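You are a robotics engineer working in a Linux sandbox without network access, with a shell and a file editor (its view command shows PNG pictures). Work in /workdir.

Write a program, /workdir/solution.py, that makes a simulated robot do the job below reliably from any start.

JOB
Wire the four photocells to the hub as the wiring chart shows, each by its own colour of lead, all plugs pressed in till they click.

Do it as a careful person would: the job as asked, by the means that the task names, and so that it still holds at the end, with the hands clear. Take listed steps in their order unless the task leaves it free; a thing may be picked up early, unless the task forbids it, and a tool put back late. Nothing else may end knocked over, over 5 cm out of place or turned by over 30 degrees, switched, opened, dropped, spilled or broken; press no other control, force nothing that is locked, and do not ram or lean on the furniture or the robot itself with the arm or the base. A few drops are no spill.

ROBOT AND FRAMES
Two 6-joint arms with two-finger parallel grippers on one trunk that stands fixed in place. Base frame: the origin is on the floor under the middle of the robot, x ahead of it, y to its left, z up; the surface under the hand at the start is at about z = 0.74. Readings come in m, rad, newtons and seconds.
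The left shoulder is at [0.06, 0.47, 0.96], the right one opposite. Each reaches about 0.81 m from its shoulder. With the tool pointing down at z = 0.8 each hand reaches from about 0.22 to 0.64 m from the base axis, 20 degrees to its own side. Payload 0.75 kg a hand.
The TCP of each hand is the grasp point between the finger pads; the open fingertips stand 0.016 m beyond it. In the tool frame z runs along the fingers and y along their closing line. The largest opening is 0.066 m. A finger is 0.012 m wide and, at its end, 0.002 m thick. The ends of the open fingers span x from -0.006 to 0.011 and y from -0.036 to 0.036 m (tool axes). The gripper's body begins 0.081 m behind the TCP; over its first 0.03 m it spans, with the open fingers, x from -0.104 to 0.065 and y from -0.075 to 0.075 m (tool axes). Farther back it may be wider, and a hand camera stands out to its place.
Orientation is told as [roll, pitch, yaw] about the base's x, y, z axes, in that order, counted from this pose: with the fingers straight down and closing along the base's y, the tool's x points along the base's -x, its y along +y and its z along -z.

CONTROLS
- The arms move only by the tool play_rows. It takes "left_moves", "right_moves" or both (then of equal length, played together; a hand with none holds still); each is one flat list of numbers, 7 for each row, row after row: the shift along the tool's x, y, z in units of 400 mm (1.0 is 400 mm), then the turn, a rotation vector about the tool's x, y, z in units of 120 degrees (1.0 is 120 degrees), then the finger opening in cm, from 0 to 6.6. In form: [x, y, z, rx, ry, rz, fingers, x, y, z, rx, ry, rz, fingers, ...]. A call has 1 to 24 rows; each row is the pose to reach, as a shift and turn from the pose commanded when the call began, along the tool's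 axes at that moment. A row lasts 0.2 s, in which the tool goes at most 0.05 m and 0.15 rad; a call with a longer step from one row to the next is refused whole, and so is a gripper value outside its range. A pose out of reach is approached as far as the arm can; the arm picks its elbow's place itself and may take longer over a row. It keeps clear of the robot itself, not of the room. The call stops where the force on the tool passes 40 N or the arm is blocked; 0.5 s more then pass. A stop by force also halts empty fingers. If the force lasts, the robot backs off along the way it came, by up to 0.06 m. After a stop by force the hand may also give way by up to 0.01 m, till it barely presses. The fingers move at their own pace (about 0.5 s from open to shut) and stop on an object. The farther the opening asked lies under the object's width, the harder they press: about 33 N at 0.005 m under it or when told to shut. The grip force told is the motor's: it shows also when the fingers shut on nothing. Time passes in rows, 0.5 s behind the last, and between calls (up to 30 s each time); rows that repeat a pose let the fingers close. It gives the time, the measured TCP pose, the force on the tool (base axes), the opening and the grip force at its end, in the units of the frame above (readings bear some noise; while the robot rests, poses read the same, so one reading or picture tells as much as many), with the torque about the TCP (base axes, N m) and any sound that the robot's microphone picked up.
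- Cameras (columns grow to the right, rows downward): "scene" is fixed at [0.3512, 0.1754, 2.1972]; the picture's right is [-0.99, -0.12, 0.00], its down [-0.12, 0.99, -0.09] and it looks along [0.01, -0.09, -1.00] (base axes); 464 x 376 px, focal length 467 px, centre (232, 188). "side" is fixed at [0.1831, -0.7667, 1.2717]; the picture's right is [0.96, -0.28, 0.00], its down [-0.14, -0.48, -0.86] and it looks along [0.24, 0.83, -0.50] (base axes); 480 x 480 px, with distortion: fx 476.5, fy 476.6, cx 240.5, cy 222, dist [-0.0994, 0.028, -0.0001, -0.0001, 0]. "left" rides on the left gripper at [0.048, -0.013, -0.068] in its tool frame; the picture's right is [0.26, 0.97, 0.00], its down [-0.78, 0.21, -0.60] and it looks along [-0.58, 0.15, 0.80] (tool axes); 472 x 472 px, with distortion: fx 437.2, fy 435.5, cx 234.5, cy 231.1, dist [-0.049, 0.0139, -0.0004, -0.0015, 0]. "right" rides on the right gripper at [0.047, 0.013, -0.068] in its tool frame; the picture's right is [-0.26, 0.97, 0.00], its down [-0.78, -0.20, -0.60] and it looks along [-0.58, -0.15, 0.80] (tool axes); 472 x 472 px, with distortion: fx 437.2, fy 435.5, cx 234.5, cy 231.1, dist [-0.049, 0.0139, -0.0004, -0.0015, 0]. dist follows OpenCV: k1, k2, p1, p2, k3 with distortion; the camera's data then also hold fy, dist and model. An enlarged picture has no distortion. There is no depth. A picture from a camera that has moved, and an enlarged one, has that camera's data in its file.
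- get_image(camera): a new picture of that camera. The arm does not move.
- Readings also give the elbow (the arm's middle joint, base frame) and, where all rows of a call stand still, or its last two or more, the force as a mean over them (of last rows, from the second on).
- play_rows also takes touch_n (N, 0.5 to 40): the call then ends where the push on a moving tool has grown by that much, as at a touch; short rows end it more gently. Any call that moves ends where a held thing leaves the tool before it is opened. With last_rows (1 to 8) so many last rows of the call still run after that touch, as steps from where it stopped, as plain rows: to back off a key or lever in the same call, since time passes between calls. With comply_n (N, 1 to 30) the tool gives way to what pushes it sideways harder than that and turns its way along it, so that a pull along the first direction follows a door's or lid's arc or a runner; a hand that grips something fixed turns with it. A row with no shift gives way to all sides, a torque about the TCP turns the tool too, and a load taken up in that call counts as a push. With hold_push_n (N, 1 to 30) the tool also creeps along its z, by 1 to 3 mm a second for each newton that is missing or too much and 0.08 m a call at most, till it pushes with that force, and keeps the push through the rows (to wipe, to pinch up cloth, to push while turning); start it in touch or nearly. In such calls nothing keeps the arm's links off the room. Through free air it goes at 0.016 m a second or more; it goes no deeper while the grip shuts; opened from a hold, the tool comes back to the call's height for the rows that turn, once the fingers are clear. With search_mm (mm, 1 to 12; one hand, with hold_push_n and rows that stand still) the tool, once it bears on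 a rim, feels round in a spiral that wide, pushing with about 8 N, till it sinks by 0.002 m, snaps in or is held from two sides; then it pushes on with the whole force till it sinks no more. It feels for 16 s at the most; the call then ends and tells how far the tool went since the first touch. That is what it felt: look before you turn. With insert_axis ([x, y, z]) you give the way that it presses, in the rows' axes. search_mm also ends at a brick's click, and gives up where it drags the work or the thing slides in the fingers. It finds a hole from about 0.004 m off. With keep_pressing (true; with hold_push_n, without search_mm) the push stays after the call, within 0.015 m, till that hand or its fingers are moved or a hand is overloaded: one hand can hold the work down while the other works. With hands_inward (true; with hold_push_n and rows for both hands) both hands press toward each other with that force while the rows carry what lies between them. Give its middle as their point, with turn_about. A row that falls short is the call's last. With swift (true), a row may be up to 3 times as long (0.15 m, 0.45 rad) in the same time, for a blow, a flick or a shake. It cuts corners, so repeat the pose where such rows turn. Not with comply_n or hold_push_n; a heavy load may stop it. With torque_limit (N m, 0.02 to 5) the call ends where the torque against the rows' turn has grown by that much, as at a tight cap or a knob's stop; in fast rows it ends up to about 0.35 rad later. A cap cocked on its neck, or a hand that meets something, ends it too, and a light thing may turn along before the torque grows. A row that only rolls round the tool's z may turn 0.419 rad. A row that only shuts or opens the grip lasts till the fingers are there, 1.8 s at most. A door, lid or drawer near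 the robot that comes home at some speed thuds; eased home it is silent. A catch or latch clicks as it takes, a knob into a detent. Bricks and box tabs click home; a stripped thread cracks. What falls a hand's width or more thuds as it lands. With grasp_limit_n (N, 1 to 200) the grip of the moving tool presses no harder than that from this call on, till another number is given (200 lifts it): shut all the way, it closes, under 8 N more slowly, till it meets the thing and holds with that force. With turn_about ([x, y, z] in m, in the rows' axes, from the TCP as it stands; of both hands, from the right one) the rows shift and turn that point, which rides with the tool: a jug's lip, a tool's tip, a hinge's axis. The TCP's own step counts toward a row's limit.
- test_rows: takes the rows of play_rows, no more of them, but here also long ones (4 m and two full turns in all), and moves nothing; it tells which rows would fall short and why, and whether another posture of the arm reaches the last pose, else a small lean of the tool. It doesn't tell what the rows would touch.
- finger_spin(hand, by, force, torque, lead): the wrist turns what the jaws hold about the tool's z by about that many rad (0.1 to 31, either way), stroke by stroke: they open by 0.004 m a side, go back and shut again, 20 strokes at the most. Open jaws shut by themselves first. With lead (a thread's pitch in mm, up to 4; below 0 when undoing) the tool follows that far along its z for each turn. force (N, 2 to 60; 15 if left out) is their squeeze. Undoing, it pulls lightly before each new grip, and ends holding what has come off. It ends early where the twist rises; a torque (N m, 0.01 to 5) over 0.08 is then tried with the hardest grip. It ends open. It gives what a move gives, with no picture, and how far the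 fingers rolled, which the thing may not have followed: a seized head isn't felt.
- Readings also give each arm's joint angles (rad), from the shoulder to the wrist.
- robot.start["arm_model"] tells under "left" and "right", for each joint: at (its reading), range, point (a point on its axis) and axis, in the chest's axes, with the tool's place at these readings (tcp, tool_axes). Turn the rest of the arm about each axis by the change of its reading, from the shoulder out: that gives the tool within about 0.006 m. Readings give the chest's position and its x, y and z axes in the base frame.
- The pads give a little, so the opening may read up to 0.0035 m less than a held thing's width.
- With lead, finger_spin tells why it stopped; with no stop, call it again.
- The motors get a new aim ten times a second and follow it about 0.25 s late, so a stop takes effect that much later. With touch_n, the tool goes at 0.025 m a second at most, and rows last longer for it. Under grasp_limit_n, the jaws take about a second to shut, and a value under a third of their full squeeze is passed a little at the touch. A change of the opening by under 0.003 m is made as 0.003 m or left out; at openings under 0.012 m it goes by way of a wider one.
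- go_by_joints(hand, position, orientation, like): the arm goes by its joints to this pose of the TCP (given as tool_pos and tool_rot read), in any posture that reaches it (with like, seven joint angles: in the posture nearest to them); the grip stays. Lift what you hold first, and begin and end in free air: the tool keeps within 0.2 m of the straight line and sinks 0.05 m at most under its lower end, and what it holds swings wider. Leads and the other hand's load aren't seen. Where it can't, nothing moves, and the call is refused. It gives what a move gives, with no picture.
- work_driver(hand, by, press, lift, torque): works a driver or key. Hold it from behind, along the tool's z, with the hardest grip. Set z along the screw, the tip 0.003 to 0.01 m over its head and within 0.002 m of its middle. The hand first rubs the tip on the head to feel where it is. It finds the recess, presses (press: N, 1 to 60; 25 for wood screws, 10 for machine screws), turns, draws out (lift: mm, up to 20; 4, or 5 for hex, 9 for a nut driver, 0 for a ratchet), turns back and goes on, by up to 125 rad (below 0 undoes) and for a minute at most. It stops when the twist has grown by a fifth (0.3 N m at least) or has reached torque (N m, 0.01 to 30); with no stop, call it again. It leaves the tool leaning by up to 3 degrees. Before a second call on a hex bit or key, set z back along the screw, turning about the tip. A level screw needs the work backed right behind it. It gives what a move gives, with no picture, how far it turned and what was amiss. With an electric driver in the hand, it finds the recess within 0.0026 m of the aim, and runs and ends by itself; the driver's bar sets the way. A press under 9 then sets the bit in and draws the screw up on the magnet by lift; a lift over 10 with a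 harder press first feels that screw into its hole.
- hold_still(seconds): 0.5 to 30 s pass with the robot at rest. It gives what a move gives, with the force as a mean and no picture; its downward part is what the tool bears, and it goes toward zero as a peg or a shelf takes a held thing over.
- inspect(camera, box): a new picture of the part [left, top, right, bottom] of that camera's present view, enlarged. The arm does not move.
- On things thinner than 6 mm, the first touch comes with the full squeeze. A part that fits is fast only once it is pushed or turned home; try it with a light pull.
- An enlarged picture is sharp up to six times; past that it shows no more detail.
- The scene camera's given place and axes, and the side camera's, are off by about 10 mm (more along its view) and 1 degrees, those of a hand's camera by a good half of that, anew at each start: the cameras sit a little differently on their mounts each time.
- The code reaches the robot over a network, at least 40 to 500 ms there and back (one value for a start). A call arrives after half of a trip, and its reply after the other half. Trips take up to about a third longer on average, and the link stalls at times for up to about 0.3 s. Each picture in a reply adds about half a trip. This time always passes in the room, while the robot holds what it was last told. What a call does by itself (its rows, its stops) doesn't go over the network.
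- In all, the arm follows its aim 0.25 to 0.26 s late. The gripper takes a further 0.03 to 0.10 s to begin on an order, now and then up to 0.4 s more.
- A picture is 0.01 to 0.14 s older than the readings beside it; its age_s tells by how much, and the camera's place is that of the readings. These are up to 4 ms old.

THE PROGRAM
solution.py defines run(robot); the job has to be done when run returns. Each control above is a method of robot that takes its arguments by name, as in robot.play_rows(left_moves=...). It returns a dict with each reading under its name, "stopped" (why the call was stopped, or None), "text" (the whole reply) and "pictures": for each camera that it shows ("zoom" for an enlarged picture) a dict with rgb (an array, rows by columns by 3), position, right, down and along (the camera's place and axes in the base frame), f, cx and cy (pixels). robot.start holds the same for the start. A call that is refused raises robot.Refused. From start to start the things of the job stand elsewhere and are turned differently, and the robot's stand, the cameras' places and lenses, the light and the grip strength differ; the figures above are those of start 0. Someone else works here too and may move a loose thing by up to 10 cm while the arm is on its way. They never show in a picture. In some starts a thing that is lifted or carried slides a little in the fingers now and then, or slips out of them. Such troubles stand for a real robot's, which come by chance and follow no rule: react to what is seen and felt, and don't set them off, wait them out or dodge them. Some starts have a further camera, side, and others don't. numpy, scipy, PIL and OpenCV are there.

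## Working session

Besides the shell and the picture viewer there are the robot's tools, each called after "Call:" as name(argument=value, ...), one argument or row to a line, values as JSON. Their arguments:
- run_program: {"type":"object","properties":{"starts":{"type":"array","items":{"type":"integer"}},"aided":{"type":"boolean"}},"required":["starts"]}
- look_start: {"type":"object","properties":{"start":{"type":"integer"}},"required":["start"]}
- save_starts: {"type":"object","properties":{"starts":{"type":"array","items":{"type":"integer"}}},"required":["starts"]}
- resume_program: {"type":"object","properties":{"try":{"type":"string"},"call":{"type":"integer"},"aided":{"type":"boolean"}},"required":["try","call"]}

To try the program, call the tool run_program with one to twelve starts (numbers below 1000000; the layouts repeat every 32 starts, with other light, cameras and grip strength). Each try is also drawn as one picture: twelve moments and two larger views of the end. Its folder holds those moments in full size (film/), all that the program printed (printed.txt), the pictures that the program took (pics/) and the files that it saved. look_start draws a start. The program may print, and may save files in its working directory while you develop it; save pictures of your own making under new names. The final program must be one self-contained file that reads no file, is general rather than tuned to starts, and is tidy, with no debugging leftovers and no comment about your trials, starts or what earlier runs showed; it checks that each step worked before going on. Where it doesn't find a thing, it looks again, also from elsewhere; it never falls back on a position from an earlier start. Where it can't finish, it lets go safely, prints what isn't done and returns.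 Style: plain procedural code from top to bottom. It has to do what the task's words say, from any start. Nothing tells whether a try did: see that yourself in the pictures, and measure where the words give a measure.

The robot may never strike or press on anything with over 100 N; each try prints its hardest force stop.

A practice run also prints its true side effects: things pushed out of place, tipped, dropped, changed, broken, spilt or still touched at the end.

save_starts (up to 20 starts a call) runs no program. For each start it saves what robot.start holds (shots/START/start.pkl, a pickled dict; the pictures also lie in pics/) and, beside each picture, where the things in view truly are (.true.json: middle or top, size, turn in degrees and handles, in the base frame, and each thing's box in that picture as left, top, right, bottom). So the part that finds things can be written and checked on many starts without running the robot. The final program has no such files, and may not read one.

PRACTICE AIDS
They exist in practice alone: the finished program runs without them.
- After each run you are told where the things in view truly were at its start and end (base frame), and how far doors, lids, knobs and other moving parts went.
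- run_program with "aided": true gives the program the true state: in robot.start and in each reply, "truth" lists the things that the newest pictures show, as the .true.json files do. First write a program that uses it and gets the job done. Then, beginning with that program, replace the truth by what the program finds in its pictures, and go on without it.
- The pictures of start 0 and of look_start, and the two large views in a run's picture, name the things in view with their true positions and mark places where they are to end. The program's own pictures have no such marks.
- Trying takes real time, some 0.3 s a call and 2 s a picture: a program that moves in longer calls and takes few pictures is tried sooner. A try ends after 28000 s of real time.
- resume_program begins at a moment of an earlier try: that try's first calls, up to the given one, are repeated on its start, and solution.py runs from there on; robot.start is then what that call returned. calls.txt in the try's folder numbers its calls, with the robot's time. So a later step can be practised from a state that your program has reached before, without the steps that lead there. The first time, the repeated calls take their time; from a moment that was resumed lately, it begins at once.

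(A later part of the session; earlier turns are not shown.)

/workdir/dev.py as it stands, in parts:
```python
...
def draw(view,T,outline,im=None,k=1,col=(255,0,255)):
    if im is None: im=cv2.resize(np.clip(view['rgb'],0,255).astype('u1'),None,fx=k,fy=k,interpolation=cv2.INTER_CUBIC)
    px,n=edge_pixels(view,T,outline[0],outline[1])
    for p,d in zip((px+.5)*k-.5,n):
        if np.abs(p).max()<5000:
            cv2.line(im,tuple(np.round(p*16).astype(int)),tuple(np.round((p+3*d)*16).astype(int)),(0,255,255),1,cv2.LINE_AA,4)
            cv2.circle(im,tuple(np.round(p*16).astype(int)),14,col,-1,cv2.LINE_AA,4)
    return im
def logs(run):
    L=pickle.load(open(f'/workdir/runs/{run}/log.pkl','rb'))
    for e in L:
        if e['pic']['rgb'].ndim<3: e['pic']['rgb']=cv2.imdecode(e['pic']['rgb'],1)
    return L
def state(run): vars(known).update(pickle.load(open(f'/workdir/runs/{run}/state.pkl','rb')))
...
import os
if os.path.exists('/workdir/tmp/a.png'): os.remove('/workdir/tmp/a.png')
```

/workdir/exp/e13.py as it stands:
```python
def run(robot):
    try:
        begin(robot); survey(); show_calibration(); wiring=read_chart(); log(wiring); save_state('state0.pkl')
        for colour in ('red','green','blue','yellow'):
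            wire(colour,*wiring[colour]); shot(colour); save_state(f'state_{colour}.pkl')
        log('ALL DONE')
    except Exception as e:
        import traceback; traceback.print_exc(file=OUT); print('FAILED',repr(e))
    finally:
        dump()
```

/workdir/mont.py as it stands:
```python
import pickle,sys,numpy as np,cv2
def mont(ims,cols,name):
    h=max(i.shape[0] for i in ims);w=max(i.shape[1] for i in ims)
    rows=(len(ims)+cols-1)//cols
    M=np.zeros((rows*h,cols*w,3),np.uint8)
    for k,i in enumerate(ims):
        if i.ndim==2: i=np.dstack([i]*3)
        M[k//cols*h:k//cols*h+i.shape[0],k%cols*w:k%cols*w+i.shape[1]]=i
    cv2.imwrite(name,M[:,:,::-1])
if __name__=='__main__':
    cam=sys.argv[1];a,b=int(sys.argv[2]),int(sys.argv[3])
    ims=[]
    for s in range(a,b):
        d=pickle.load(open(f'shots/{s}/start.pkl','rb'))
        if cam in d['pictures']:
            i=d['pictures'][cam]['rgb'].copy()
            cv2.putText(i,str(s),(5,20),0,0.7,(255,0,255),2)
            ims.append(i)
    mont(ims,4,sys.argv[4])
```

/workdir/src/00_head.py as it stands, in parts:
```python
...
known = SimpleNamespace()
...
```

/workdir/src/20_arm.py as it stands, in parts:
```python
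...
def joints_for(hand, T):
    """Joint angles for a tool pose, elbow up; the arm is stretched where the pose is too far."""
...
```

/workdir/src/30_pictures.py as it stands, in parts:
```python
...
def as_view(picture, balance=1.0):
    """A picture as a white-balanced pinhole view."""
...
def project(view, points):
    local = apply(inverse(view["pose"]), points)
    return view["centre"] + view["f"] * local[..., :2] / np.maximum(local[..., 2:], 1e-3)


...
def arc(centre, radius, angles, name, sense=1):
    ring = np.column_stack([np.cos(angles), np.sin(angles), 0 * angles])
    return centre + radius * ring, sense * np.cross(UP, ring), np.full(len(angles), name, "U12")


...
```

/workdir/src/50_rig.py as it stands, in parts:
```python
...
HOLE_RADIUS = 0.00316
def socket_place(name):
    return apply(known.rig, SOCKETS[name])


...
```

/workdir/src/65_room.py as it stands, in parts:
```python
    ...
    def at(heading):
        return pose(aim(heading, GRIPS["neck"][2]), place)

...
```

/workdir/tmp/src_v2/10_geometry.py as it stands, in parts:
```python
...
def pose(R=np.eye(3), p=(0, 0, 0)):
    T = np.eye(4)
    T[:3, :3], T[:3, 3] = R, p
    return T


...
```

```bash
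cd /workdir
cat > tr.sh <<'EOF'
#!/bin/sh
# tr.sh RUN : short story of each start of a run
for d in runs/$1_start*; do echo "== $d"; grep -E "STEP|TROUBLE|CLICK|no click|boot|ALL DONE|STOP [a-zA-Z]{5}" $d/trace.txt | sed -E "s/\{'left': '?([A-Za-z]+)'?, 'right': '?([A-Za-z]+)'?\}/\1,\2/; s/\['//g; s/'\]//g; s/', '/+/g; s/\(the readings.*//; s/STEP //; s/None/-/g" | cut -c1-${W:-150} | tr '\n' '|' ; echo; done
EOF
chmod +x tr.sh; ./tr.sh 023
```

```text
== runs/023_start0
93 red left+right -,- OUTFEED+port 3|111 red left+right -,neck OUTFEED+port 3|147 red left+right plug,neck OUTFEED+port 3|173 CLICK OUTFEED 0|176 red left+right -,neck port 3|186 TROUBLE no red plug hangs in view|197 red left+right -,neck port 3|206 TROUBLE no red plug hangs in view|217 red left+right -,neck port 3|226 TROUBLE no red plug hangs in view|237 red left+right -,neck port 3|246 TROUBLE no red plug hangs in view|257 red left+right -,neck port 3|266 TROUBLE no red plug hangs in view|
== runs/023_start1
78 red left+right -,- OUTFEED+port 3|90 red left+right -,neck OUTFEED+port 3|118 red left+right plug,neck OUTFEED+port 3|137 no click [-0.0553 -0.0632 -5.9239]|143 boot 0.0|149 boot 4.9|153 HEARD - STOP stopped in row 3 (left hand): the held thing left the tool; the commanded pose is now the measured one|153 TROUBLE stopped in row 3 (left hand): the held thing left the tool; the commanded pose is now the measured one|162 red left+right -,neck OUTFEED+port 3|183 red left+right plug,neck OUTFEED+port 3|204 no click [ 0.0693 -0.1765 -5.9404]|211 boot 5.7|225 CLICK OUTFEED 0|227 red left+right -,neck port 3|240 red left+right plug,neck port 3|248 red left+right plug,- port 3|266 CLICK port 3 0|275 green left+right -,- WIDE+port 1|287 green left+right plug,- WIDE+port 1|305 TROUBLE the hanging green plug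 is out of sight|314 green left+right plug,- WIDE+port 1|332 green left+right plug,neck WIDE+port 1|352 CLICK WIDE 0|354 green left+right -,neck port 1|366 green left+right plug,neck port 1|374 green left+right plug,- port 1|392 CLICK port 1 0|400 blue left+right -,- PUSHER+port 6|413 blue left+right neck,- PUSHER+port 6|441 blue left+right neck,plug PUSHER+port 6|458 CLICK PUSHER 0|461 HEARD - STOP stopped in row 4 (right hand): the force on the tool passed its limit at 40 N |461 TROUBLE stopped in row 4 (right hand): the force on the tool passed its limit at 40 N |465 HEARD - STOP stopped in row 4 (right hand): the force on the tool passed its limit at 40 N |465 TROUBLE stopped in row 4 (right hand): the force on the tool passed its limit at 40 N |468 HEARD - STOP stopped in row 4 (right hand): the force on the tool passed its limit at 40 N |468 TROUBLE stopped in row 4 (right hand): the force on the tool passed its limit at 40 N |471 HEARD - STOP stopped in row 4 (right hand): the force on the tool passed its limit at 40 N |471 TROUBLE stopped in row 4 (right hand): the force on the tool passed its limit at 40 N |474 HEARD - STOP stopped in row 3 (right hand): the force on the tool passed its limit at 40 N |474 TROUBLE stopped in row 3 (right hand): the force on the tool passed its limit at 40 N |
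== runs/023_start2
84 red left+right -,- OUTFEED+port 3|98 red left+right -,neck OUTFEED+port 3|122 red left+right plug,neck OUTFEED+port 3|139 CLICK OUTFEED 0|142 red left+right -,neck port 3|157 red left+right plug,neck port 3|166 red left+right plug,- port 3|183 no click [ 0.7987 -1.5355 -2.7878]|202 no click [ 1.01   -1.5624 -7.1487]|209 boot 5.9|214 CLICK port 3 0|223 green left -,- WIDE+port 1|235 green left plug,- WIDE+port 1|263 green left plug,neck WIDE+port 1|283 CLICK WIDE 0|285 green left -,neck port 1|300 green left plug,neck port 1|308 green left plug,- port 1|331 CLICK port 1 0|340 blue left+right -,- PUSHER+port 6|353 blue left+right neck,- PUSHER+port 6|373 TROUBLE the hanging blue plug is out of sight|382 blue left+right neck,- PUSHER+port 6|399 blue left+right neck,plug PUSHER+port 6|417 no click [0.8033 3.6975 0.001 ]|436 CLICK PUSHER 0|438 blue left+right neck,- port 6|452 blue left+right neck,plug port 6|461 blue left+right -,plug port 6|477 CLICK port 6 0|487 yellow left -,- LANE+port 5|500 yellow left -,neck LANE+port 5|528 yellow left plug,neck LANE+port 5|551 CLICK LANE 0|553 yellow left+right -,neck port 5|569 yellow left+right plug,neck port 5|578 yellow left+right plug,- port 5|592 no click [ 1.7895 -1.0202 -3.5342]|599 boot 6.2|617 boot 5.9|624 CLICK port 5 0|633 ALL DONE|
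== runs/023_start3
69 red right+left -,- OUTFEED+port 3|83 red right+left -,neck OUTFEED+port 3|105 red right+left plug,neck OUTFEED+port 3|126 CLICK OUTFEED 0|129 red left+right -,neck port 3|144 red left+right plug,neck port 3|152 red left+right plug,- port 3|172 no click [ 0.3585 -0.3197 -6.0603]|178 boot 5.6|188 CLICK port 3 0|197 green left+right -,- WIDE+port 1|210 green left+right neck,- WIDE+port 1|235 green left+right neck,plug WIDE+port 1|258 no click [-0.3678 -0.0539 -7.8602]|262 HEARD - STOP stopped in row 1 (right hand): the force on the tool passed its limit at 40 N |262 TROUBLE stopped in row 1 (right hand): the force on the tool passed its limit at 40 N |272 green left+right neck,- WIDE+port 1|289 TROUBLE the hanging green plug is out of sight|297 green left+right neck,- WIDE+port 1|312 green left+right neck,plug WIDE+port 1|334 CLICK WIDE 0|336 HEARD - STOP stopped in row 4 (right hand): the force on the tool passed its limit at 40 N |336 TROUBLE stopped in row 4 (right hand): the force on the tool passed its limit at 40 N |340 HEARD - STOP stopped in row 4 (right hand): the force on the tool passed its limit at 40 N |340 TROUBLE stopped in row 4 (right hand): the force on the tool passed its limit at 40 N |343 HEARD - STOP stopped in row 4 (right hand): the force on the tool passed its limit at 40 N |343 TROUBLE stopped in row 4 (right hand): the force on the tool passed its limit at 40 N |
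== runs/023_start5
92 red right+left -,- OUTFEED+port 3|108 red right+left -,plug OUTFEED+port 3|142 red right+left neck,plug OUTFEED+port 3|168 CLICK OUTFEED 0|171 red left+right neck,- port 3|186 red left+right neck,plug port 3|196 red left+right -,plug port 3|213 CLICK port 3 0|224 green right+left -,- WIDE+port 1|242 green right+left plug,- WIDE+port 1|263 TROUBLE the hanging green plug is out of sight|276 green right+left plug,- WIDE+port 1|298 green right+left plug,neck WIDE+port 1|325 CLICK WIDE 0|327 green right+left -,neck port 1|342 TROUBLE the hanging green plug is out of sight|352 green right+left -,neck port 1|371 green right+left plug,neck port 1|380 green right+left plug,- port 1|405 no click [ 1.4299 -1.6466  0.0122]|427 no click [ 1.1194 -0.8507 -7.6536]|435 boot 0.0|443 boot 0.0|451 boot 0.0|451 TROUBLE the plug does not click into port 1|463 green right+left -,- port 1|521 green right+left -,plug WIDE+port 1|552 green right+left neck,plug WIDE+port 1|581 CLICK WIDE 0|584 green right+left neck,- port 1|600 green right+left neck,plug port 1|609 green right+left -,plug port 1|632 no click [ 0.3594  0.2658 -6.9965]|639 boot 5.8|651 CLICK port 1 0|662 blue right+left -,- PUSHER+port 6|678 blue right+left neck,- PUSHER+port 6|705 blue right+left neck,plug PUSHER+port 6|731 CLICK PUSHER 0|734 blue right+left neck,- port 6|751 blue right+left neck,plug port 6|760 blue right+left -,plug port 6|779 CLICK port 6 0|789 yellow left+right -,- LANE+port 5|806 yellow left+right -,neck LANE+port 5|834 yellow left+right plug,neck LANE+port 5|861 CLICK LANE 0|864 yellow left+right -,neck port 5|880 yellow left+right plug,neck port 5|890 yellow left+right plug,- port 5|911 CLICK port 5 0|922 ALL DONE|
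== runs/023_start7
76 red right -,- OUTFEED+port 3|88 red right -,plug OUTFEED+port 3|114 red right neck,plug OUTFEED+port 3|137 no click [-0.5505 -0.1911 -8.1321]|141 boot 5.9|150 CLICK OUTFEED 0|152 red left+right neck,- port 3|165 red left+right neck,plug port 3|173 red left+right -,plug port 3|196 no click [ 0.6522  0.773  -6.1544]|203 boot 5.2|212 CLICK port 3 0|221 green left+right -,- WIDE+port 1|234 green left+right plug,- WIDE+port 1|257 green left+right plug,neck WIDE+port 1|276 no click [ 0.868   0.0082 -0.9809]|288 no click [-0.3121 -1.4598 -0.6746]|306 CLICK WIDE 0.002|309 green left+right -,neck port 1|322 green left+right plug,neck port 1|330 green left+right plug,- port 1|344 no click [ 0.0679  0.7825 -1.9595]|361 CLICK port 1 0|370 blue right -,- PUSHER+port 6|382 blue right neck,- PUSHER+port 6|401 TROUBLE no blue plug hangs in view|409 blue right neck,- PUSHER+port 6|424 blue right neck,plug PUSHER+port 6|444 no click [-0.0162 -0.2097 -6.4523]|450 boot 5.9|458 CLICK PUSHER 0|461 blue right neck,- port 6|475 blue right neck,plug port 6|483 blue right -,plug port 6|504 no click [-0.2947 -0.0844 -6.05  ]|510 boot 5.6|517 CLICK port 6 0|525 yellow left -,- LANE+port 5|537 yellow left -,neck LANE+port 5|566 yellow left plug,neck LANE+port 5|584 no click [ 2.8549 -0.6179 -0.3868]|602 no click [-0.0417  1.8529 -4.9646]|606 boot 5.9|618 CLICK LANE 0|620 yellow right+left -,neck port 5|636 yellow right+left plug,neck port 5|644 yellow right+left plug,- port 5|662 CLICK port 5 0|671 ALL DONE|
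```

```bash
cd /workdir && grep -A22 "plug in right PUSHER" runs/023_start1/trace.txt | cut -c1-140; grep -B2 -A3 "plug in right WIDE" runs/023_start3/trace.txt | cut -c1-140; ls runs/023_start1/film | head -20
```

```text
441 plug in right PUSHER 15.0 0.732
446 grip right plug 11.8 33.3
446 held [ 6.8092  0.0341 11.1948] [ 0.813  -0.0043  0.5823] tip moved [ 0.0255 -0.055  -0.034 ] 0.864
448 tip error [ 0.5563 -0.7114  4.8258]
449 tip error [ 0.0244 -0.6426  0.4263] [-2.4, -2.8, 2.6]
450 tip error [ 0.2787 -0.0389 -1.5542] [-2.7, -4.2, 4.3]
451   press 3.0 [ 0.  -0.2 -2.4] [-2.1, -2.2, 6.5] None
452   press 5.5 [ 0.1 -0.3 -3.6] [-0.1, -3.4, 8.4] None
454   press 8.0 [-0.2 -0.3 -4.5] [-1.7, -5.4, 9.6] None
455   press 10.5 [-0.2 -0.3 -7.4] [0.9, -1.3, 10.2] None
456 HEARD snap STOP None
456   press 13.0 [-0.1 -0.3 -9.1] [1.8, -1.2, 11.8] snap
458 CLICK PUSHER 0
461 HEARD None STOP stopped in row 4 (right hand): the force on the tool passed its limit at 40 N (the readings are from after the stop); th
461 TROUBLE stopped in row 4 (right hand): the force on the tool passed its limit at 40 N (the readings are from after the stop); the comman
462 grip left neck 1.9 33.0
462 grip right None 23.6 0.1
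465 HEARD None STOP stopped in row 4 (right hand): the force on the tool passed its limit at 40 N (the readings are from after the stop); th
465 TROUBLE stopped in row 4 (right hand): the force on the tool passed its limit at 40 N (the readings are from after the stop); the comman
466 grip left neck 1.9 32.7
466 grip right None 29.6 0.1
468 HEARD None STOP stopped in row 4 (right hand): the force on the tool passed its limit at 40 N (the readings are from after the stop); th
468 TROUBLE stopped in row 4 (right hand): the force on the tool passed its limit at 40 N (the readings are from after the stop); the comman
235 held [ 7.4602  0.0995 10.0675] [ 0.8202 -0.0016  0.5721] tip moved [ 2.0624  0.0592 -1.9073] 0.784
235 hold 0.01 0.606
235 plug in right WIDE 75.0 0.606
241 grip right plug 11.5 33.2
241 held [7.6165 0.1113 9.804 ] [ 0.8185 -0.0016  0.5744] tip moved [ 0.1157  0.0127 -0.2054] 0.911
246 tip error [-1.6526  1.2459  3.4087]
--
312 held [ 5.8387  0.0778 13.3602] [ 0.8221 -0.0031  0.5693] tip moved [-0.7264 -0.0008  1.7681] 0.776
312 hold 0.007 0.643
312 plug in right WIDE 75.0 0.643
318 grip right plug 11.4 33.0
318 held [ 5.975   0.0621 13.3518] [ 0.8044 -0.0035  0.5941] tip moved [-0.3068 -0.0235  0.6112] 0.831
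323 tip error [-1.1477 -1.0315  2.6195]
00_0s.png
01_20s.png
02_46s.png
03_73s.png
04_96s.png
05_123s.png
06_162s.png
07_203s.png
08_251s.png
09_314s.png
10_389s.png
11_474s.png
```

View /workdir/runs/023_start3/film.png

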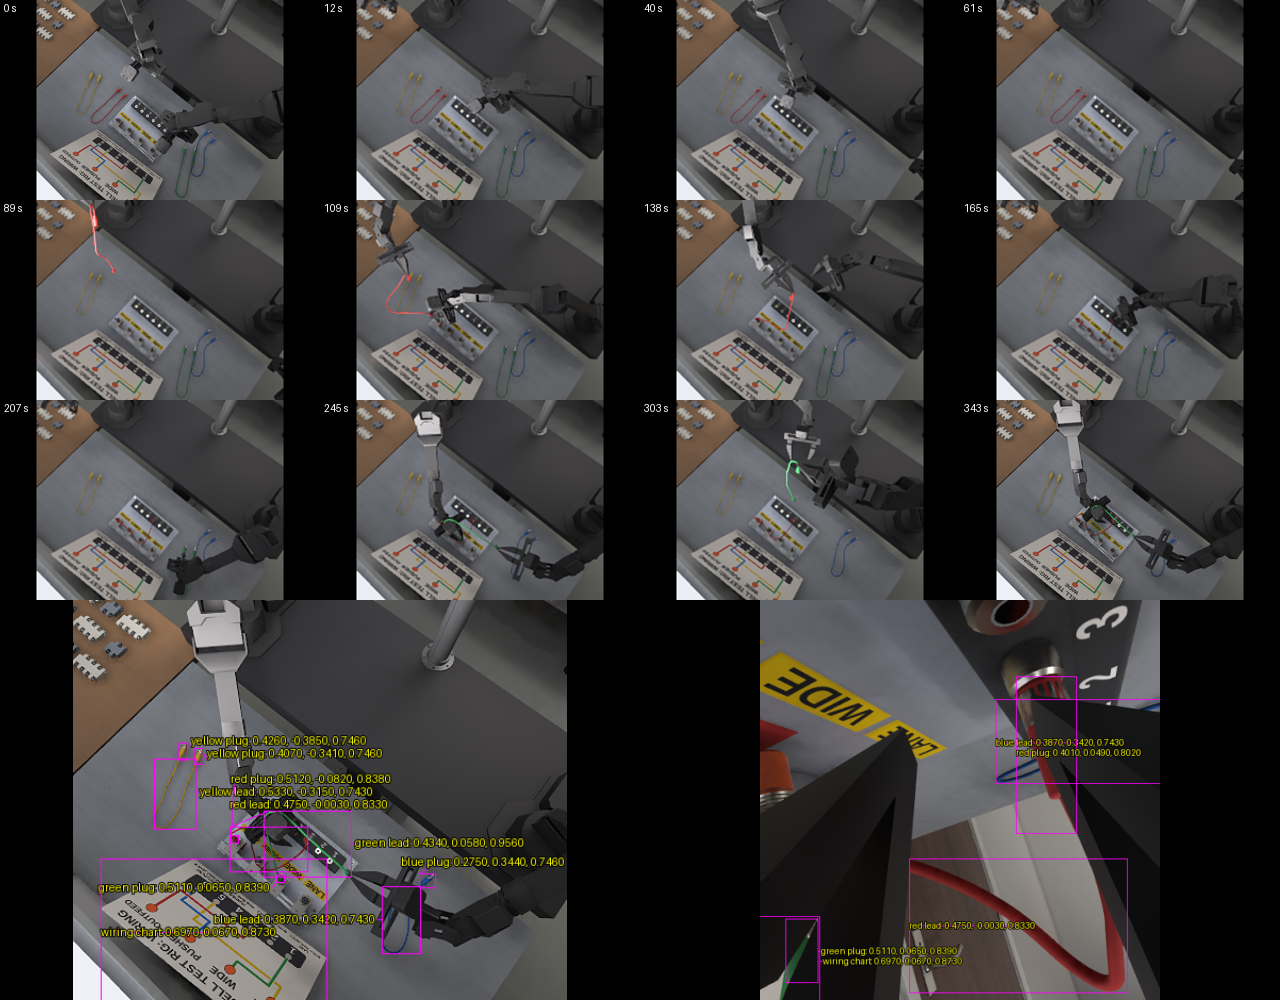

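```bash
cd /workdir && awk '$1>245 && $1<275' runs/023_start3/trace.txt | cut -c1-120;  awk '$1>322 && $1<337' runs/023_start3/trace.txt | cut -c1-120; python - <<'EOF'
exec(open('dev.py').read())
L=logs('023_start1'); state('023_start1')
for i,e in enumerate(L):
    if e['t']>440: print(i,e['cam'],e['tag'],round(e['t']),e['tool']['right'][:3,3],e['tool']['right'][:3,2],joints_for('right',e['tool']['right']).round(2),e['tool']['left'][:3,3])
print(known.last['text'][:900])
EOF
```

```text
246 tip error [-1.6526  1.2459  3.4087]
247 tip error [-2.4273  0.4354  1.4955] [2.3, 20.0, 1.2]
248 tip error [-1.7597  0.5981  2.3033] [-10.8, 10.5, 4.2]
249   press 3.0 [ 0.6 -0.4 -2. ] [-4.2, 15.5, 3.9] None
250   press 5.5 [-0.1 -1.  -4.5] [-8.5, 10.3, 6.1] None
252   press 8.0 [ 0.8 -1.9 -7.2] [-6.2, 13.0, 7.1] None
253   press 10.5 [ 0.9 -3.  -8.4] [-8.1, 12.1, 8.9] None
254   press 13.0 [ 0.9 -3.3 -8.8] [-8.7, 11.0, 13.1] None
255   press 15.5 [ 0.9 -3.  -9.9] [-7.9, 12.1, 14.0] None
256   press 18.0 [  0.8  -3.2 -10.4] [7.5, 24.9, 12.9] None
258 grip right plug 11.5 32.9
258 held [7.4105 0.1776 9.903 ] [ 0.761  -0.0003  0.6488] tip moved [-1.6452  0.0976  1.9575] 0.882
258 no click [-0.3678 -0.0539 -7.8602]
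262 HEARD None STOP stopped in row 1 (right hand): the force on the tool passed its limit at 40 N (the readings are from
262 TROUBLE stopped in row 1 (right hand): the force on the tool passed its limit at 40 N (the readings are from after t
264 grip left neck 1.9 32.9
264 grip right None 20.0 1.8
272 HEARD thud STOP None
272 STEP green ['left', 'right'] {'left': 'neck', 'right': None} ['WIDE', 'port 1']
323 tip error [-1.1477 -1.0315  2.6195]
324 tip error [2.1857 1.7081 6.9689] [-0.9, 15.3, 4.2]
326 tip error [-0.13    1.1631  0.1331] [-1.0, 16.2, 5.7]
327   press 3.0 [-0.3 -1.5 -3.3] [-1.7, 15.1, 6.1] None
328   press 5.5 [-0.3 -1.8 -5.1] [-4.8, 12.5, 9.6] None
330   press 8.0 [-0.4 -1.9 -6. ] [-2.3, 14.1, 9.2] None
331   press 10.5 [-0.5 -1.9 -7. ] [4.3, 19.8, 13.1] None
332 HEARD snap STOP None
332   press 13.0 [-0.6 -2.5 -9.9] [2.4, 19.7, 14.0] snap
334 CLICK WIDE 0
336 HEARD None STOP stopped in row 4 (right hand): the force on the tool passed its limit at 40 N (the readings are from
336 TROUBLE stopped in row 4 (right hand): the force on the tool passed its limit at 40 N (the readings are from after t
92 right held blue 441 [0.3079 0.0089 0.9685] [ 0.7056  0.4264 -0.566 ] [ 1.31  0.3   1.78 -1.23  0.65  1.68] [0.2968 0.0475 1.2833]
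93 right held blue 446 [ 0.4603 -0.0066  0.8819] [ 0.7846  0.2116 -0.5828] [ 1.05  0.67  1.46 -1.26  0.65  1.71] [0.4065 0.1672 1.03  ]
94 right look PUSHER 448 [ 0.4605 -0.0101  0.8644] [ 0.7854  0.2129 -0.5812] [ 1.04  0.69  1.49 -1.32  0.63  1.79] [0.4065 0.1674 1.0297]
95 scene shot trouble 461 [ 0.4205 -0.0403  0.8479] [ 0.7626  0.1586 -0.6271] [ 1.09  0.62  1.67 -1.33  0.67  1.84] [0.3939 0.1555 1.0278]
96 scene shot trouble 465 [ 0.4114 -0.0598  0.8363] [ 0.7459  0.1102 -0.6569] [ 1.09  0.6   1.72 -1.29  0.69  1.8 ] [0.3826 0.1455 1.0278]
97 scene shot trouble 468 [ 0.406  -0.0708  0.8311] [ 0.7349  0.0831 -0.673 ] [ 1.09  0.59  1.75 -1.27  0.7   1.77] [0.3746 0.1385 1.0272]
98 scene shot trouble 471 [ 0.401  -0.0804  0.8281] [ 0.7247  0.0575 -0.6867] [ 1.09  0.58  1.78 -1.24  0.71  1.73] [0.3669 0.132  1.0266]
99 scene shot trouble 474 [ 0.3965 -0.0881  0.827 ] [ 0.7182  0.0364 -0.6949] [ 1.09  0.57  1.8  -1.22  0.72  1.68] [0.3601 0.1266 1.0262]
time_s: 474.4
left_tool_pos: [0.3544, 0.1262, 1.0215]
left_tool_rot: [0.293, -1.284, -1.71]
left_ft_force: [-2.2, -2.9, -1.3]
left_wrist_torque: [0.05, -0.02, 0.09]
left_width: 0.0019
left_grip_force: 32.8
left_joint angles: [0.531, 0.024, 0.0, 2.201, 1.784, 0.859, -2.292]
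left_elbow: [0.118, 0.4358, 1.258]
right_tool_pos: [0.3944, -0.0851, 0.8296]
right_tool_rot: [-0.335, -0.756, 0.531]
right_ft_force: [7.5, 5.5, -4.3]
right_wrist_torque: [-1.58, 1.08, -0.7]
right_width: 0.0296
right_grip_force: 0.0
right_joint angles: [1.103, 0.565, 0.0, 1.801, -1.232, 0.726, 1.662]
right_elbow: [0.1551, -0.282, 1.181]
right joints allow a turn about the tool's z of: [1.396, -4.712]
chest position: [0.0002, 0.0003, 0.9601]
chest axes: [[1.0, 0.0, -0.0004], [0.0, 1.0, -0.0002], [0.0004, 0.0002, 1.0]]
stops so far: 5, the hardest at 40 N
stopped in row 3 (right hand): the force on the tool passed its lim
```

View /workdir/runs/023_start1/film/11_474s.png

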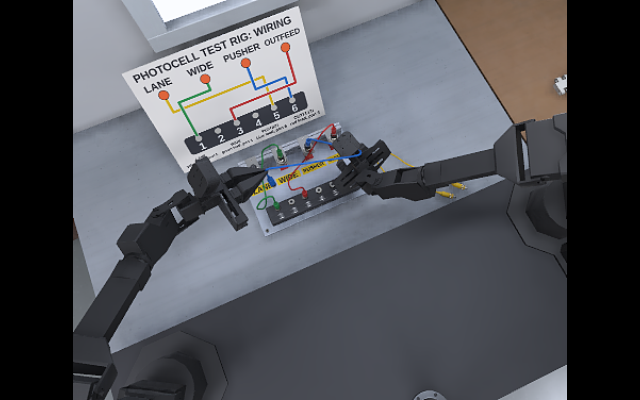

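```bash
cd /workdir
grep -h "drop" runs/023_start*/trace.txt | awk '{print $3, $4,$5,$6,$7}' | tr -d '[]' | awk '{printf "%s %.3f %.3f %.3f|",$1,$2,$3,$4}' | fold -w 200; echo; awk '$1>92 && $1<150' runs/023_start0/trace.txt | grep -v held| cut -c1-120; for s in 1 2 3 5; do grep -B4 "out of sight" runs/023_start$s/trace.txt | grep -E "hanging [[]|TROUBLE" | cut -c1-120; done
```

```text
neck -0.019 -0.041 0.244|neck -0.001 -0.042 0.374|neck 0.000 -0.037 0.377|neck -0.002 -0.009 0.056|plug -0.037 0.001 0.374|neck 0.000 -0.009 0.057|neck -0.016 0.035 0.377|neck -0.011 -0.036 0.371|neck
 -0.011 -0.011 0.055|plug -0.036 0.012 0.380|neck -0.005 -0.008 0.055|neck -0.003 0.037 0.385|neck -0.001 0.005 0.057|neck -0.008 -0.039 0.378|neck -0.009 -0.004 0.054|neck -0.000 -0.039 0.368|neck -0
.010 -0.007 0.060|neck -0.012 0.036 0.380|neck -0.009 0.039 0.391|plug -0.030 -0.034 0.366|neck -0.005 0.004 0.057|plug -0.040 0.005 0.369|neck 0.019 -0.006 0.049|plug -0.040 -0.018 0.359|neck -0.001 
-0.002 0.062|neck 0.003 0.049 0.383|neck -0.009 0.009 0.058|neck -0.017 -0.033 0.377|neck -0.007 -0.013 0.056|plug -0.035 -0.018 0.366|neck -0.002 0.012 0.057|plug -0.037 0.015 0.364|neck 0.003 -0.018
 0.053|neck -0.009 0.037 0.386|neck -0.003 0.010 0.056|neck 0.001 -0.036 0.377|neck 0.000 0.000 0.056|
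93 {'red': ('OUTFEED', 'port 3'), 'green': ('WIDE', 'port 1'), 'blue': ('PUSHER', 'port 6'), 'yellow': ('LANE', 'port 5'
93 STEP red ['left', 'right'] {'left': None, 'right': None} ['OUTFEED', 'port 3']
93 pick right neck [ 0.3849 -0.1017  0.7425] [-0.901   0.4339 -0.    ] 2.0
101 pick right neck [ 0.382  -0.1019  0.7425] [-0.8849  0.4657 -0.    ] 1.6
107 pick error [-0.0013  0.0003  0.001 ] [1.4, 0.4, 4.0]
108 pick error [-0.0005  0.0012  0.0006] [-7.6, -8.1, 8.2]
110 grip right neck 2.6 32.7
111 grip right neck 2.6 33.8
111 STEP red ['left', 'right'] {'left': None, 'right': 'neck'} ['OUTFEED', 'port 3']
128 grip right neck 2.6 32.8
134 grip right neck 2.6 32.9
134 hanging [ 0.3199 -0.0111  1.022 ] [ 0.1839  0.721  -0.6681] 0.6949285 1.0
138 hanging [ 0.3173 -0.0102  1.0214] [ 0.193   0.7201 -0.6665] 0.7624365 1.0
140 hanging [ 0.3165 -0.0101  1.022 ] [ 0.2176  0.7102 -0.6695] 0.7333489 1.0
140 drop neck [-0.0188 -0.0408  0.244 ]
146 grip left plug 11.8 33.2
147 STEP red ['left', 'right'] {'left': 'plug', 'right': 'neck'} ['OUTFEED', 'port 3']
147 hold 0.007 0.589
147 plug in left OUTFEED -20.0 0.589
303 hanging [0.3791 0.0298 0.9751] [ 0.1973 -0.0057 -0.9803] 0.7264795 0.932
305 TROUBLE the hanging green plug is out of sight
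371 hanging [ 0.3231 -0.0377  0.9288] [ 0.1016 -0.1121 -0.9885] 1.0 0.977
373 TROUBLE the hanging blue plug is out of sight
284 hanging [ 0.284  -0.0128  0.9377] [-0.1629  0.0318 -0.9861] 0.94563335 0.886
286 hanging [ 0.324  -0.0174  0.9373] [-0.0343  0.0051 -0.9994] 0.8213408 0.955
287 hanging [0.3335 0.0193 0.9366] [ 0.0414  0.1594 -0.9863] 0.7387681 0.671
289 TROUBLE the hanging green plug is out of sight
259 hanging [0.3392 0.0548 0.9756] [ 0.4921 -0.0468 -0.8693] 0.7636072 0.963
262 hanging [0.337  0.0469 0.9745] [ 0.5094 -0.0441 -0.8594] 0.7909557 0.984
263 hanging [0.3509 0.0588 0.9875] [-0.0144 -0.3008 -0.9536] 0.79157054 0.41
263 TROUBLE the hanging green plug is out of sight
338 hanging [0.3114 0.0024 0.9705] [-0.3095  0.0882 -0.9468] 0.8527871 0.785
340 hanging [0.3129 0.0041 0.9722] [-0.2491  0.1065 -0.9626] 0.8699943 0.703
342 hanging [0.2898 0.0121 0.978 ] [ 0.1128 -0.0379 -0.9929] 0.80543363 0.421
342 TROUBLE the hanging green plug is out of sight
```

```bash
cd /workdir && cat > at.py <<'EOF'
# at.py COLS RUN:t0:t1[:cam/tag substring] ... -> tmp/a.png of pictures taken in those time spans
import sys
exec(open('dev.py').read())
ims=[]
for a in sys.argv[2:]:
    run,t0,t1,*sel=a.split(':'); L=logs(run)
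    for i,e in enumerate(L):
        if float(t0)<=round(e['t'])<=float(t1) and (not sel or sel[0] in e['cam']+'/'+e['tag']):
            s=float(os.environ.get('S',0.6)); im=cv2.resize(np.clip(e['pic']['rgb']*float(os.environ.get('G',1.2)),0,255).astype('u1'),(int(472*s),int(472*s)),interpolation=cv2.INTER_AREA)
            cv2.putText(im,f"{run[9:]} #{i} {e['tag']} t{e['t']:.0f}",(4,im.shape[0]-6),0,.42,(255,0,255),1);ims.append(im)
mont(ims[:24],int(sys.argv[1]),'tmp/a.png')
EOF
S=0.55 python at.py 5 023_start0:93:93:scene 023_start0:101:134:right 023_start0:134:134:left 023_start5:262:263:right 023_start5:340:342:left 023_start5:427:451:boot 023_start1:143:150:boot
```

```text
(no output)
```

View /workdir/tmp/a.png

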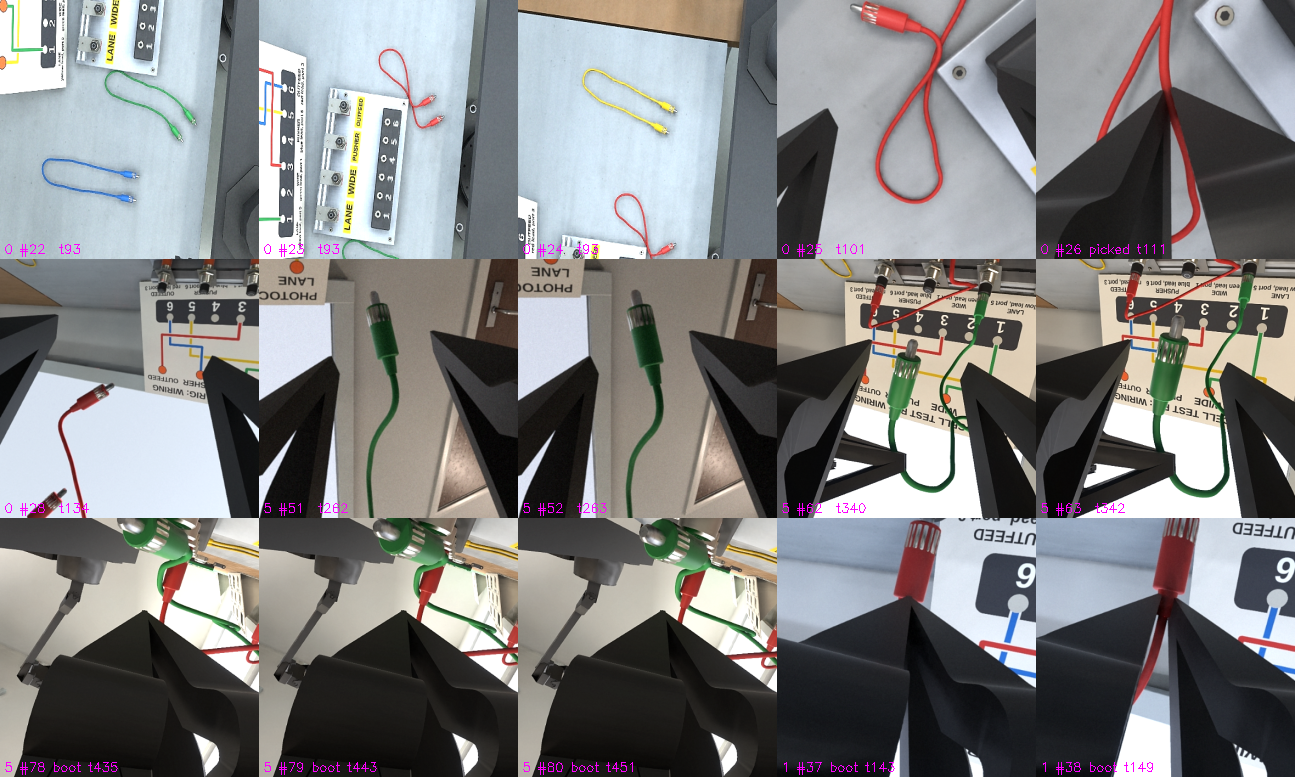

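```bash
cd /workdir && cat > pr.py <<'EOF'
import sys,glob,re
for d in sorted(glob.glob(f'runs/{sys.argv[1]}_start*')):
    print('==',d[5:]); line=''
    for l in open(d+'/trace.txt'):
        w=l.replace('[',' ').replace(']',' ').replace(',',' ').split()
        if w[1:3]==['plug','in']:
            if line: print(line)
            line=f"{w[0]} {w[3][0]} {' '.join(w[4:-2])} h{float(w[-2]):.0f}:"; last=None
        if len(w)>1 and w[1]=='press': last=w
        if len(w)>1 and w[1] in('CLICK','no','boot','TROUBLE') and line and last:
            line+=f" {last[2]}N F({float(last[6]):.0f},{float(last[7]):.0f},{float(last[8]):.0f}){'*' if w[1]=='CLICK' else ''}"; last=None
        if len(w)>1 and w[1]=='no': line+=f" miss({float(w[3]):.1f},{float(w[4]):.1f},{float(w[5]):.1f})"
        if len(w)>1 and w[1]=='boot': line+=' B'
    print(line)
EOF
python pr.py 023; S=0.6 python at.py 5 023_start5:395:428:right 023_start7:270:304:left
```

```text
== 023_start0Traceback (most recent call last):
  File "/workdir/pr.py", line 12, in <module>
    if len(w)>1 and w[1]=='no': line+=f" miss({float(w[3]):.1f},{float(w[4]):.1f},{float(w[5]):.1f})"
                                               ~~~~~^^^^^^
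ValueError: could not convert string to float: 'plug'
```

View /workdir/tmp/a.png

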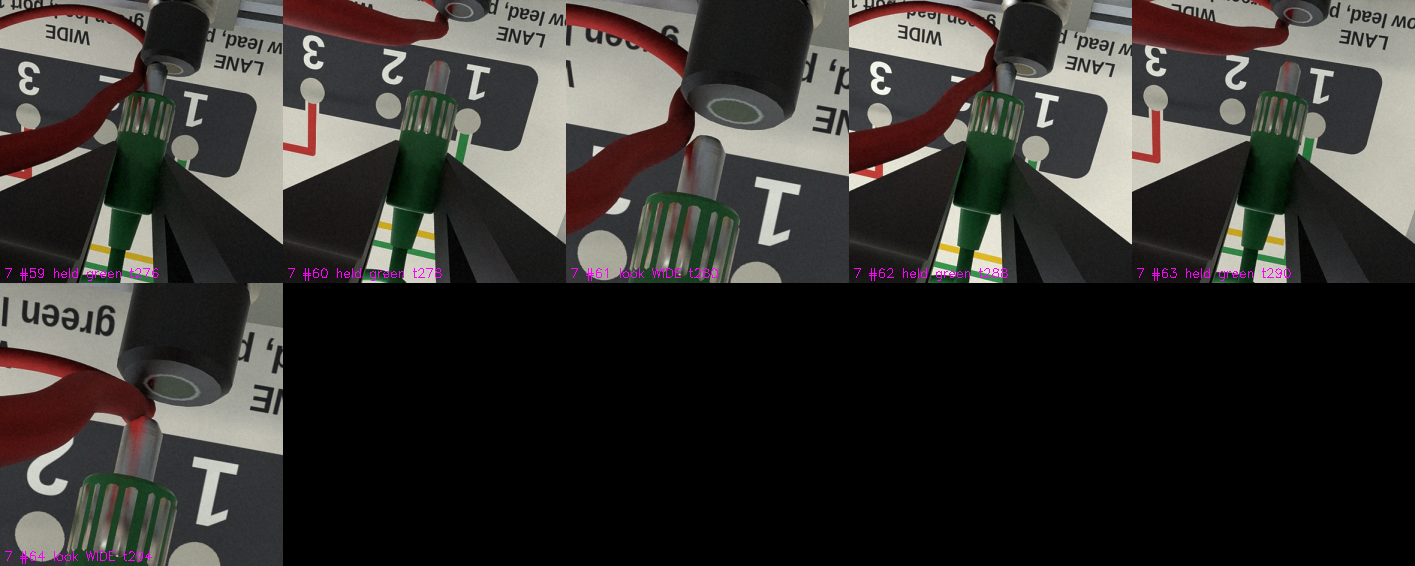

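```bash
cd /workdir && sed -i "s/w\[1\]=='no':/w[1:3]==['no','click']:/; s/w\[1\] in('CLICK','no','boot','TROUBLE')/(w[1] in('CLICK','boot','TROUBLE') or w[1:3]==['no','click'])/" pr.py && python pr.py 023
cat > tmp/so.py <<'EOF'
exec(open('dev.py').read())
import sys
ims=[]
for run in sys.argv[1:]:
    state(run); seen=set()
    for i,e in enumerate(logs(run)):
        if e['tag'].startswith('look') and e['tag'] not in seen:
            seen.add(e['tag']); h=e['cam']; name=e['tag'][5:]
            v=as_view(e['pic'],known.balance[h]); v['pose']=e['tool'][h]@known.mount[h]; v['rgb']=v['rgb']*1.3
            T=pose(p=socket_place(name)); im=draw(v,T,arc(np.zeros(3),HOLE_RADIUS,np.arange(16)*np.pi/8,'dark'),col=(255,0,255))
            c=project(v,T[:3,3]).astype(int); x0,y0=np.clip(c-[130,130],0,472-260)
            im=im[y0:y0+260,x0:x0+260].copy(); cv2.putText(im,f'{run[9:]} {h[0]} {name}',(4,250),0,.5,(255,255,0),1); ims.append(cv2.resize(im,(180,180),interpolation=cv2.INTER_AREA))
mont(ims,8,'tmp/a.png')
EOF
python tmp/so.py 023_start2 023_start5 023_start7 023_start1 023_start3
```

```text
== 023_start0
147 l OUTFEED h-20: 13.0N F(4,-5,11)*
== 023_start1
118 l OUTFEED h-25: 18.0N F(-0,6,18) miss(-0.1,-0.1,-5.9) B B 10N F(2,-6,13)
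183 l OUTFEED h-25: 18.0N F(2,-3,18) miss(0.1,-0.2,-5.9) B 34N F(4,-7,31)*
248 l port 3 h-30: 15.5N F(6,-1,11)*
332 l WIDE h-15: 15.5N F(-0,4,14)*
374 l port 1 h-15: 15.5N F(4,2,15)*
441 r PUSHER h15: 13.0N F(2,-1,12)*
== 023_start2
122 l OUTFEED h-15: 13.0N F(3,-0,12)*
166 l port 3 h-80: 8.0N F(1,-3,10) miss(0.8,-1.5,-2.8) 18.0N F(1,-5,16) miss(1.0,-1.6,-7.1) B 13N F(-3,-2,16)*
263 l WIDE h-70: 13.0N F(4,-4,11)*
308 l port 1 h-95: 15.5N F(4,-6,16)*
399 r PUSHER h25: 8.0N F(-3,-6,9) miss(0.8,3.7,0.0) 15.5N F(4,5,11)*
461 r port 6 h30: 13.0N F(6,10,8)*
528 l LANE h-55: 15.5N F(1,-4,14)*
578 l port 5 h-30: 8.0N F(1,1,11) miss(1.8,-1.0,-3.5) B 34N F(4,-1,38) B 16N F(-0,2,20)*
== 023_start3
105 l OUTFEED h-30: 15.5N F(4,-7,14)*
152 l port 3 h-25: 18.0N F(0,2,19) miss(0.4,-0.3,-6.1) B 25N F(0,2,21)*
235 r WIDE h75: 18.0N F(8,25,13) miss(-0.4,-0.1,-7.9)
312 r WIDE h75: 13.0N F(2,20,14)*
== 023_start5
142 r OUTFEED h15: 13.0N F(5,-0,10)*
196 r port 3 h30: 10.5N F(1,0,11)*
298 l WIDE h-85: 13.0N F(3,-4,13)*
380 l port 1 h-110: 8.0N F(-2,0,18) miss(1.4,-1.6,0.0) 18.0N F(-1,3,26) miss(1.1,-0.9,-7.7) B B B
552 r WIDE h0: 13.0N F(5,6,12)*
609 r port 1 h30: 18.0N F(2,-1,18) miss(0.4,0.3,-7.0) B 25N F(-0,1,22)*
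705 r PUSHER h20: 18.0N F(4,-0,17)*
760 r port 6 h20: 13.0N F(-0,-2,13)*
834 l LANE h-75: 15.5N F(2,-2,14)*
890 l port 5 h-30: 10.5N F(0,1,10)*
== 023_start7
114 r OUTFEED h5: 18.0N F(4,-2,20) miss(-0.6,-0.2,-8.1) B 22N F(0,-2,18)*
173 r port 3 h80: 18.0N F(-3,-1,20) miss(0.7,0.8,-6.2) B 22N F(2,1,23)*
257 l WIDE h-15: 8.0N F(-2,4,14) miss(0.9,0.0,-1.0) 8.0N F(2,-4,12) miss(-0.3,-1.5,-0.7) 18.0N F(4,0,17)*
330 l port 1 h-30: 8.0N F(2,-2,11) miss(0.1,0.8,-2.0) 18.0N F(8,-9,16)*
424 r PUSHER h5: 18.0N F(4,4,20) miss(-0.0,-0.2,-6.5) B 22N F(0,-2,20)*
483 r port 6 h75: 18.0N F(2,4,19) miss(-0.3,-0.1,-6.0) B 16N F(-1,0,16)*
566 l LANE h-75: 8.0N F(-2,3,12) miss(2.9,-0.6,-0.4) 18.0N F(3,-3,20) miss(-0.0,1.9,-5.0) B 31N F(5,-3,24)*
644 l port 5 h-35: 18.0N F(4,-6,14)*
```

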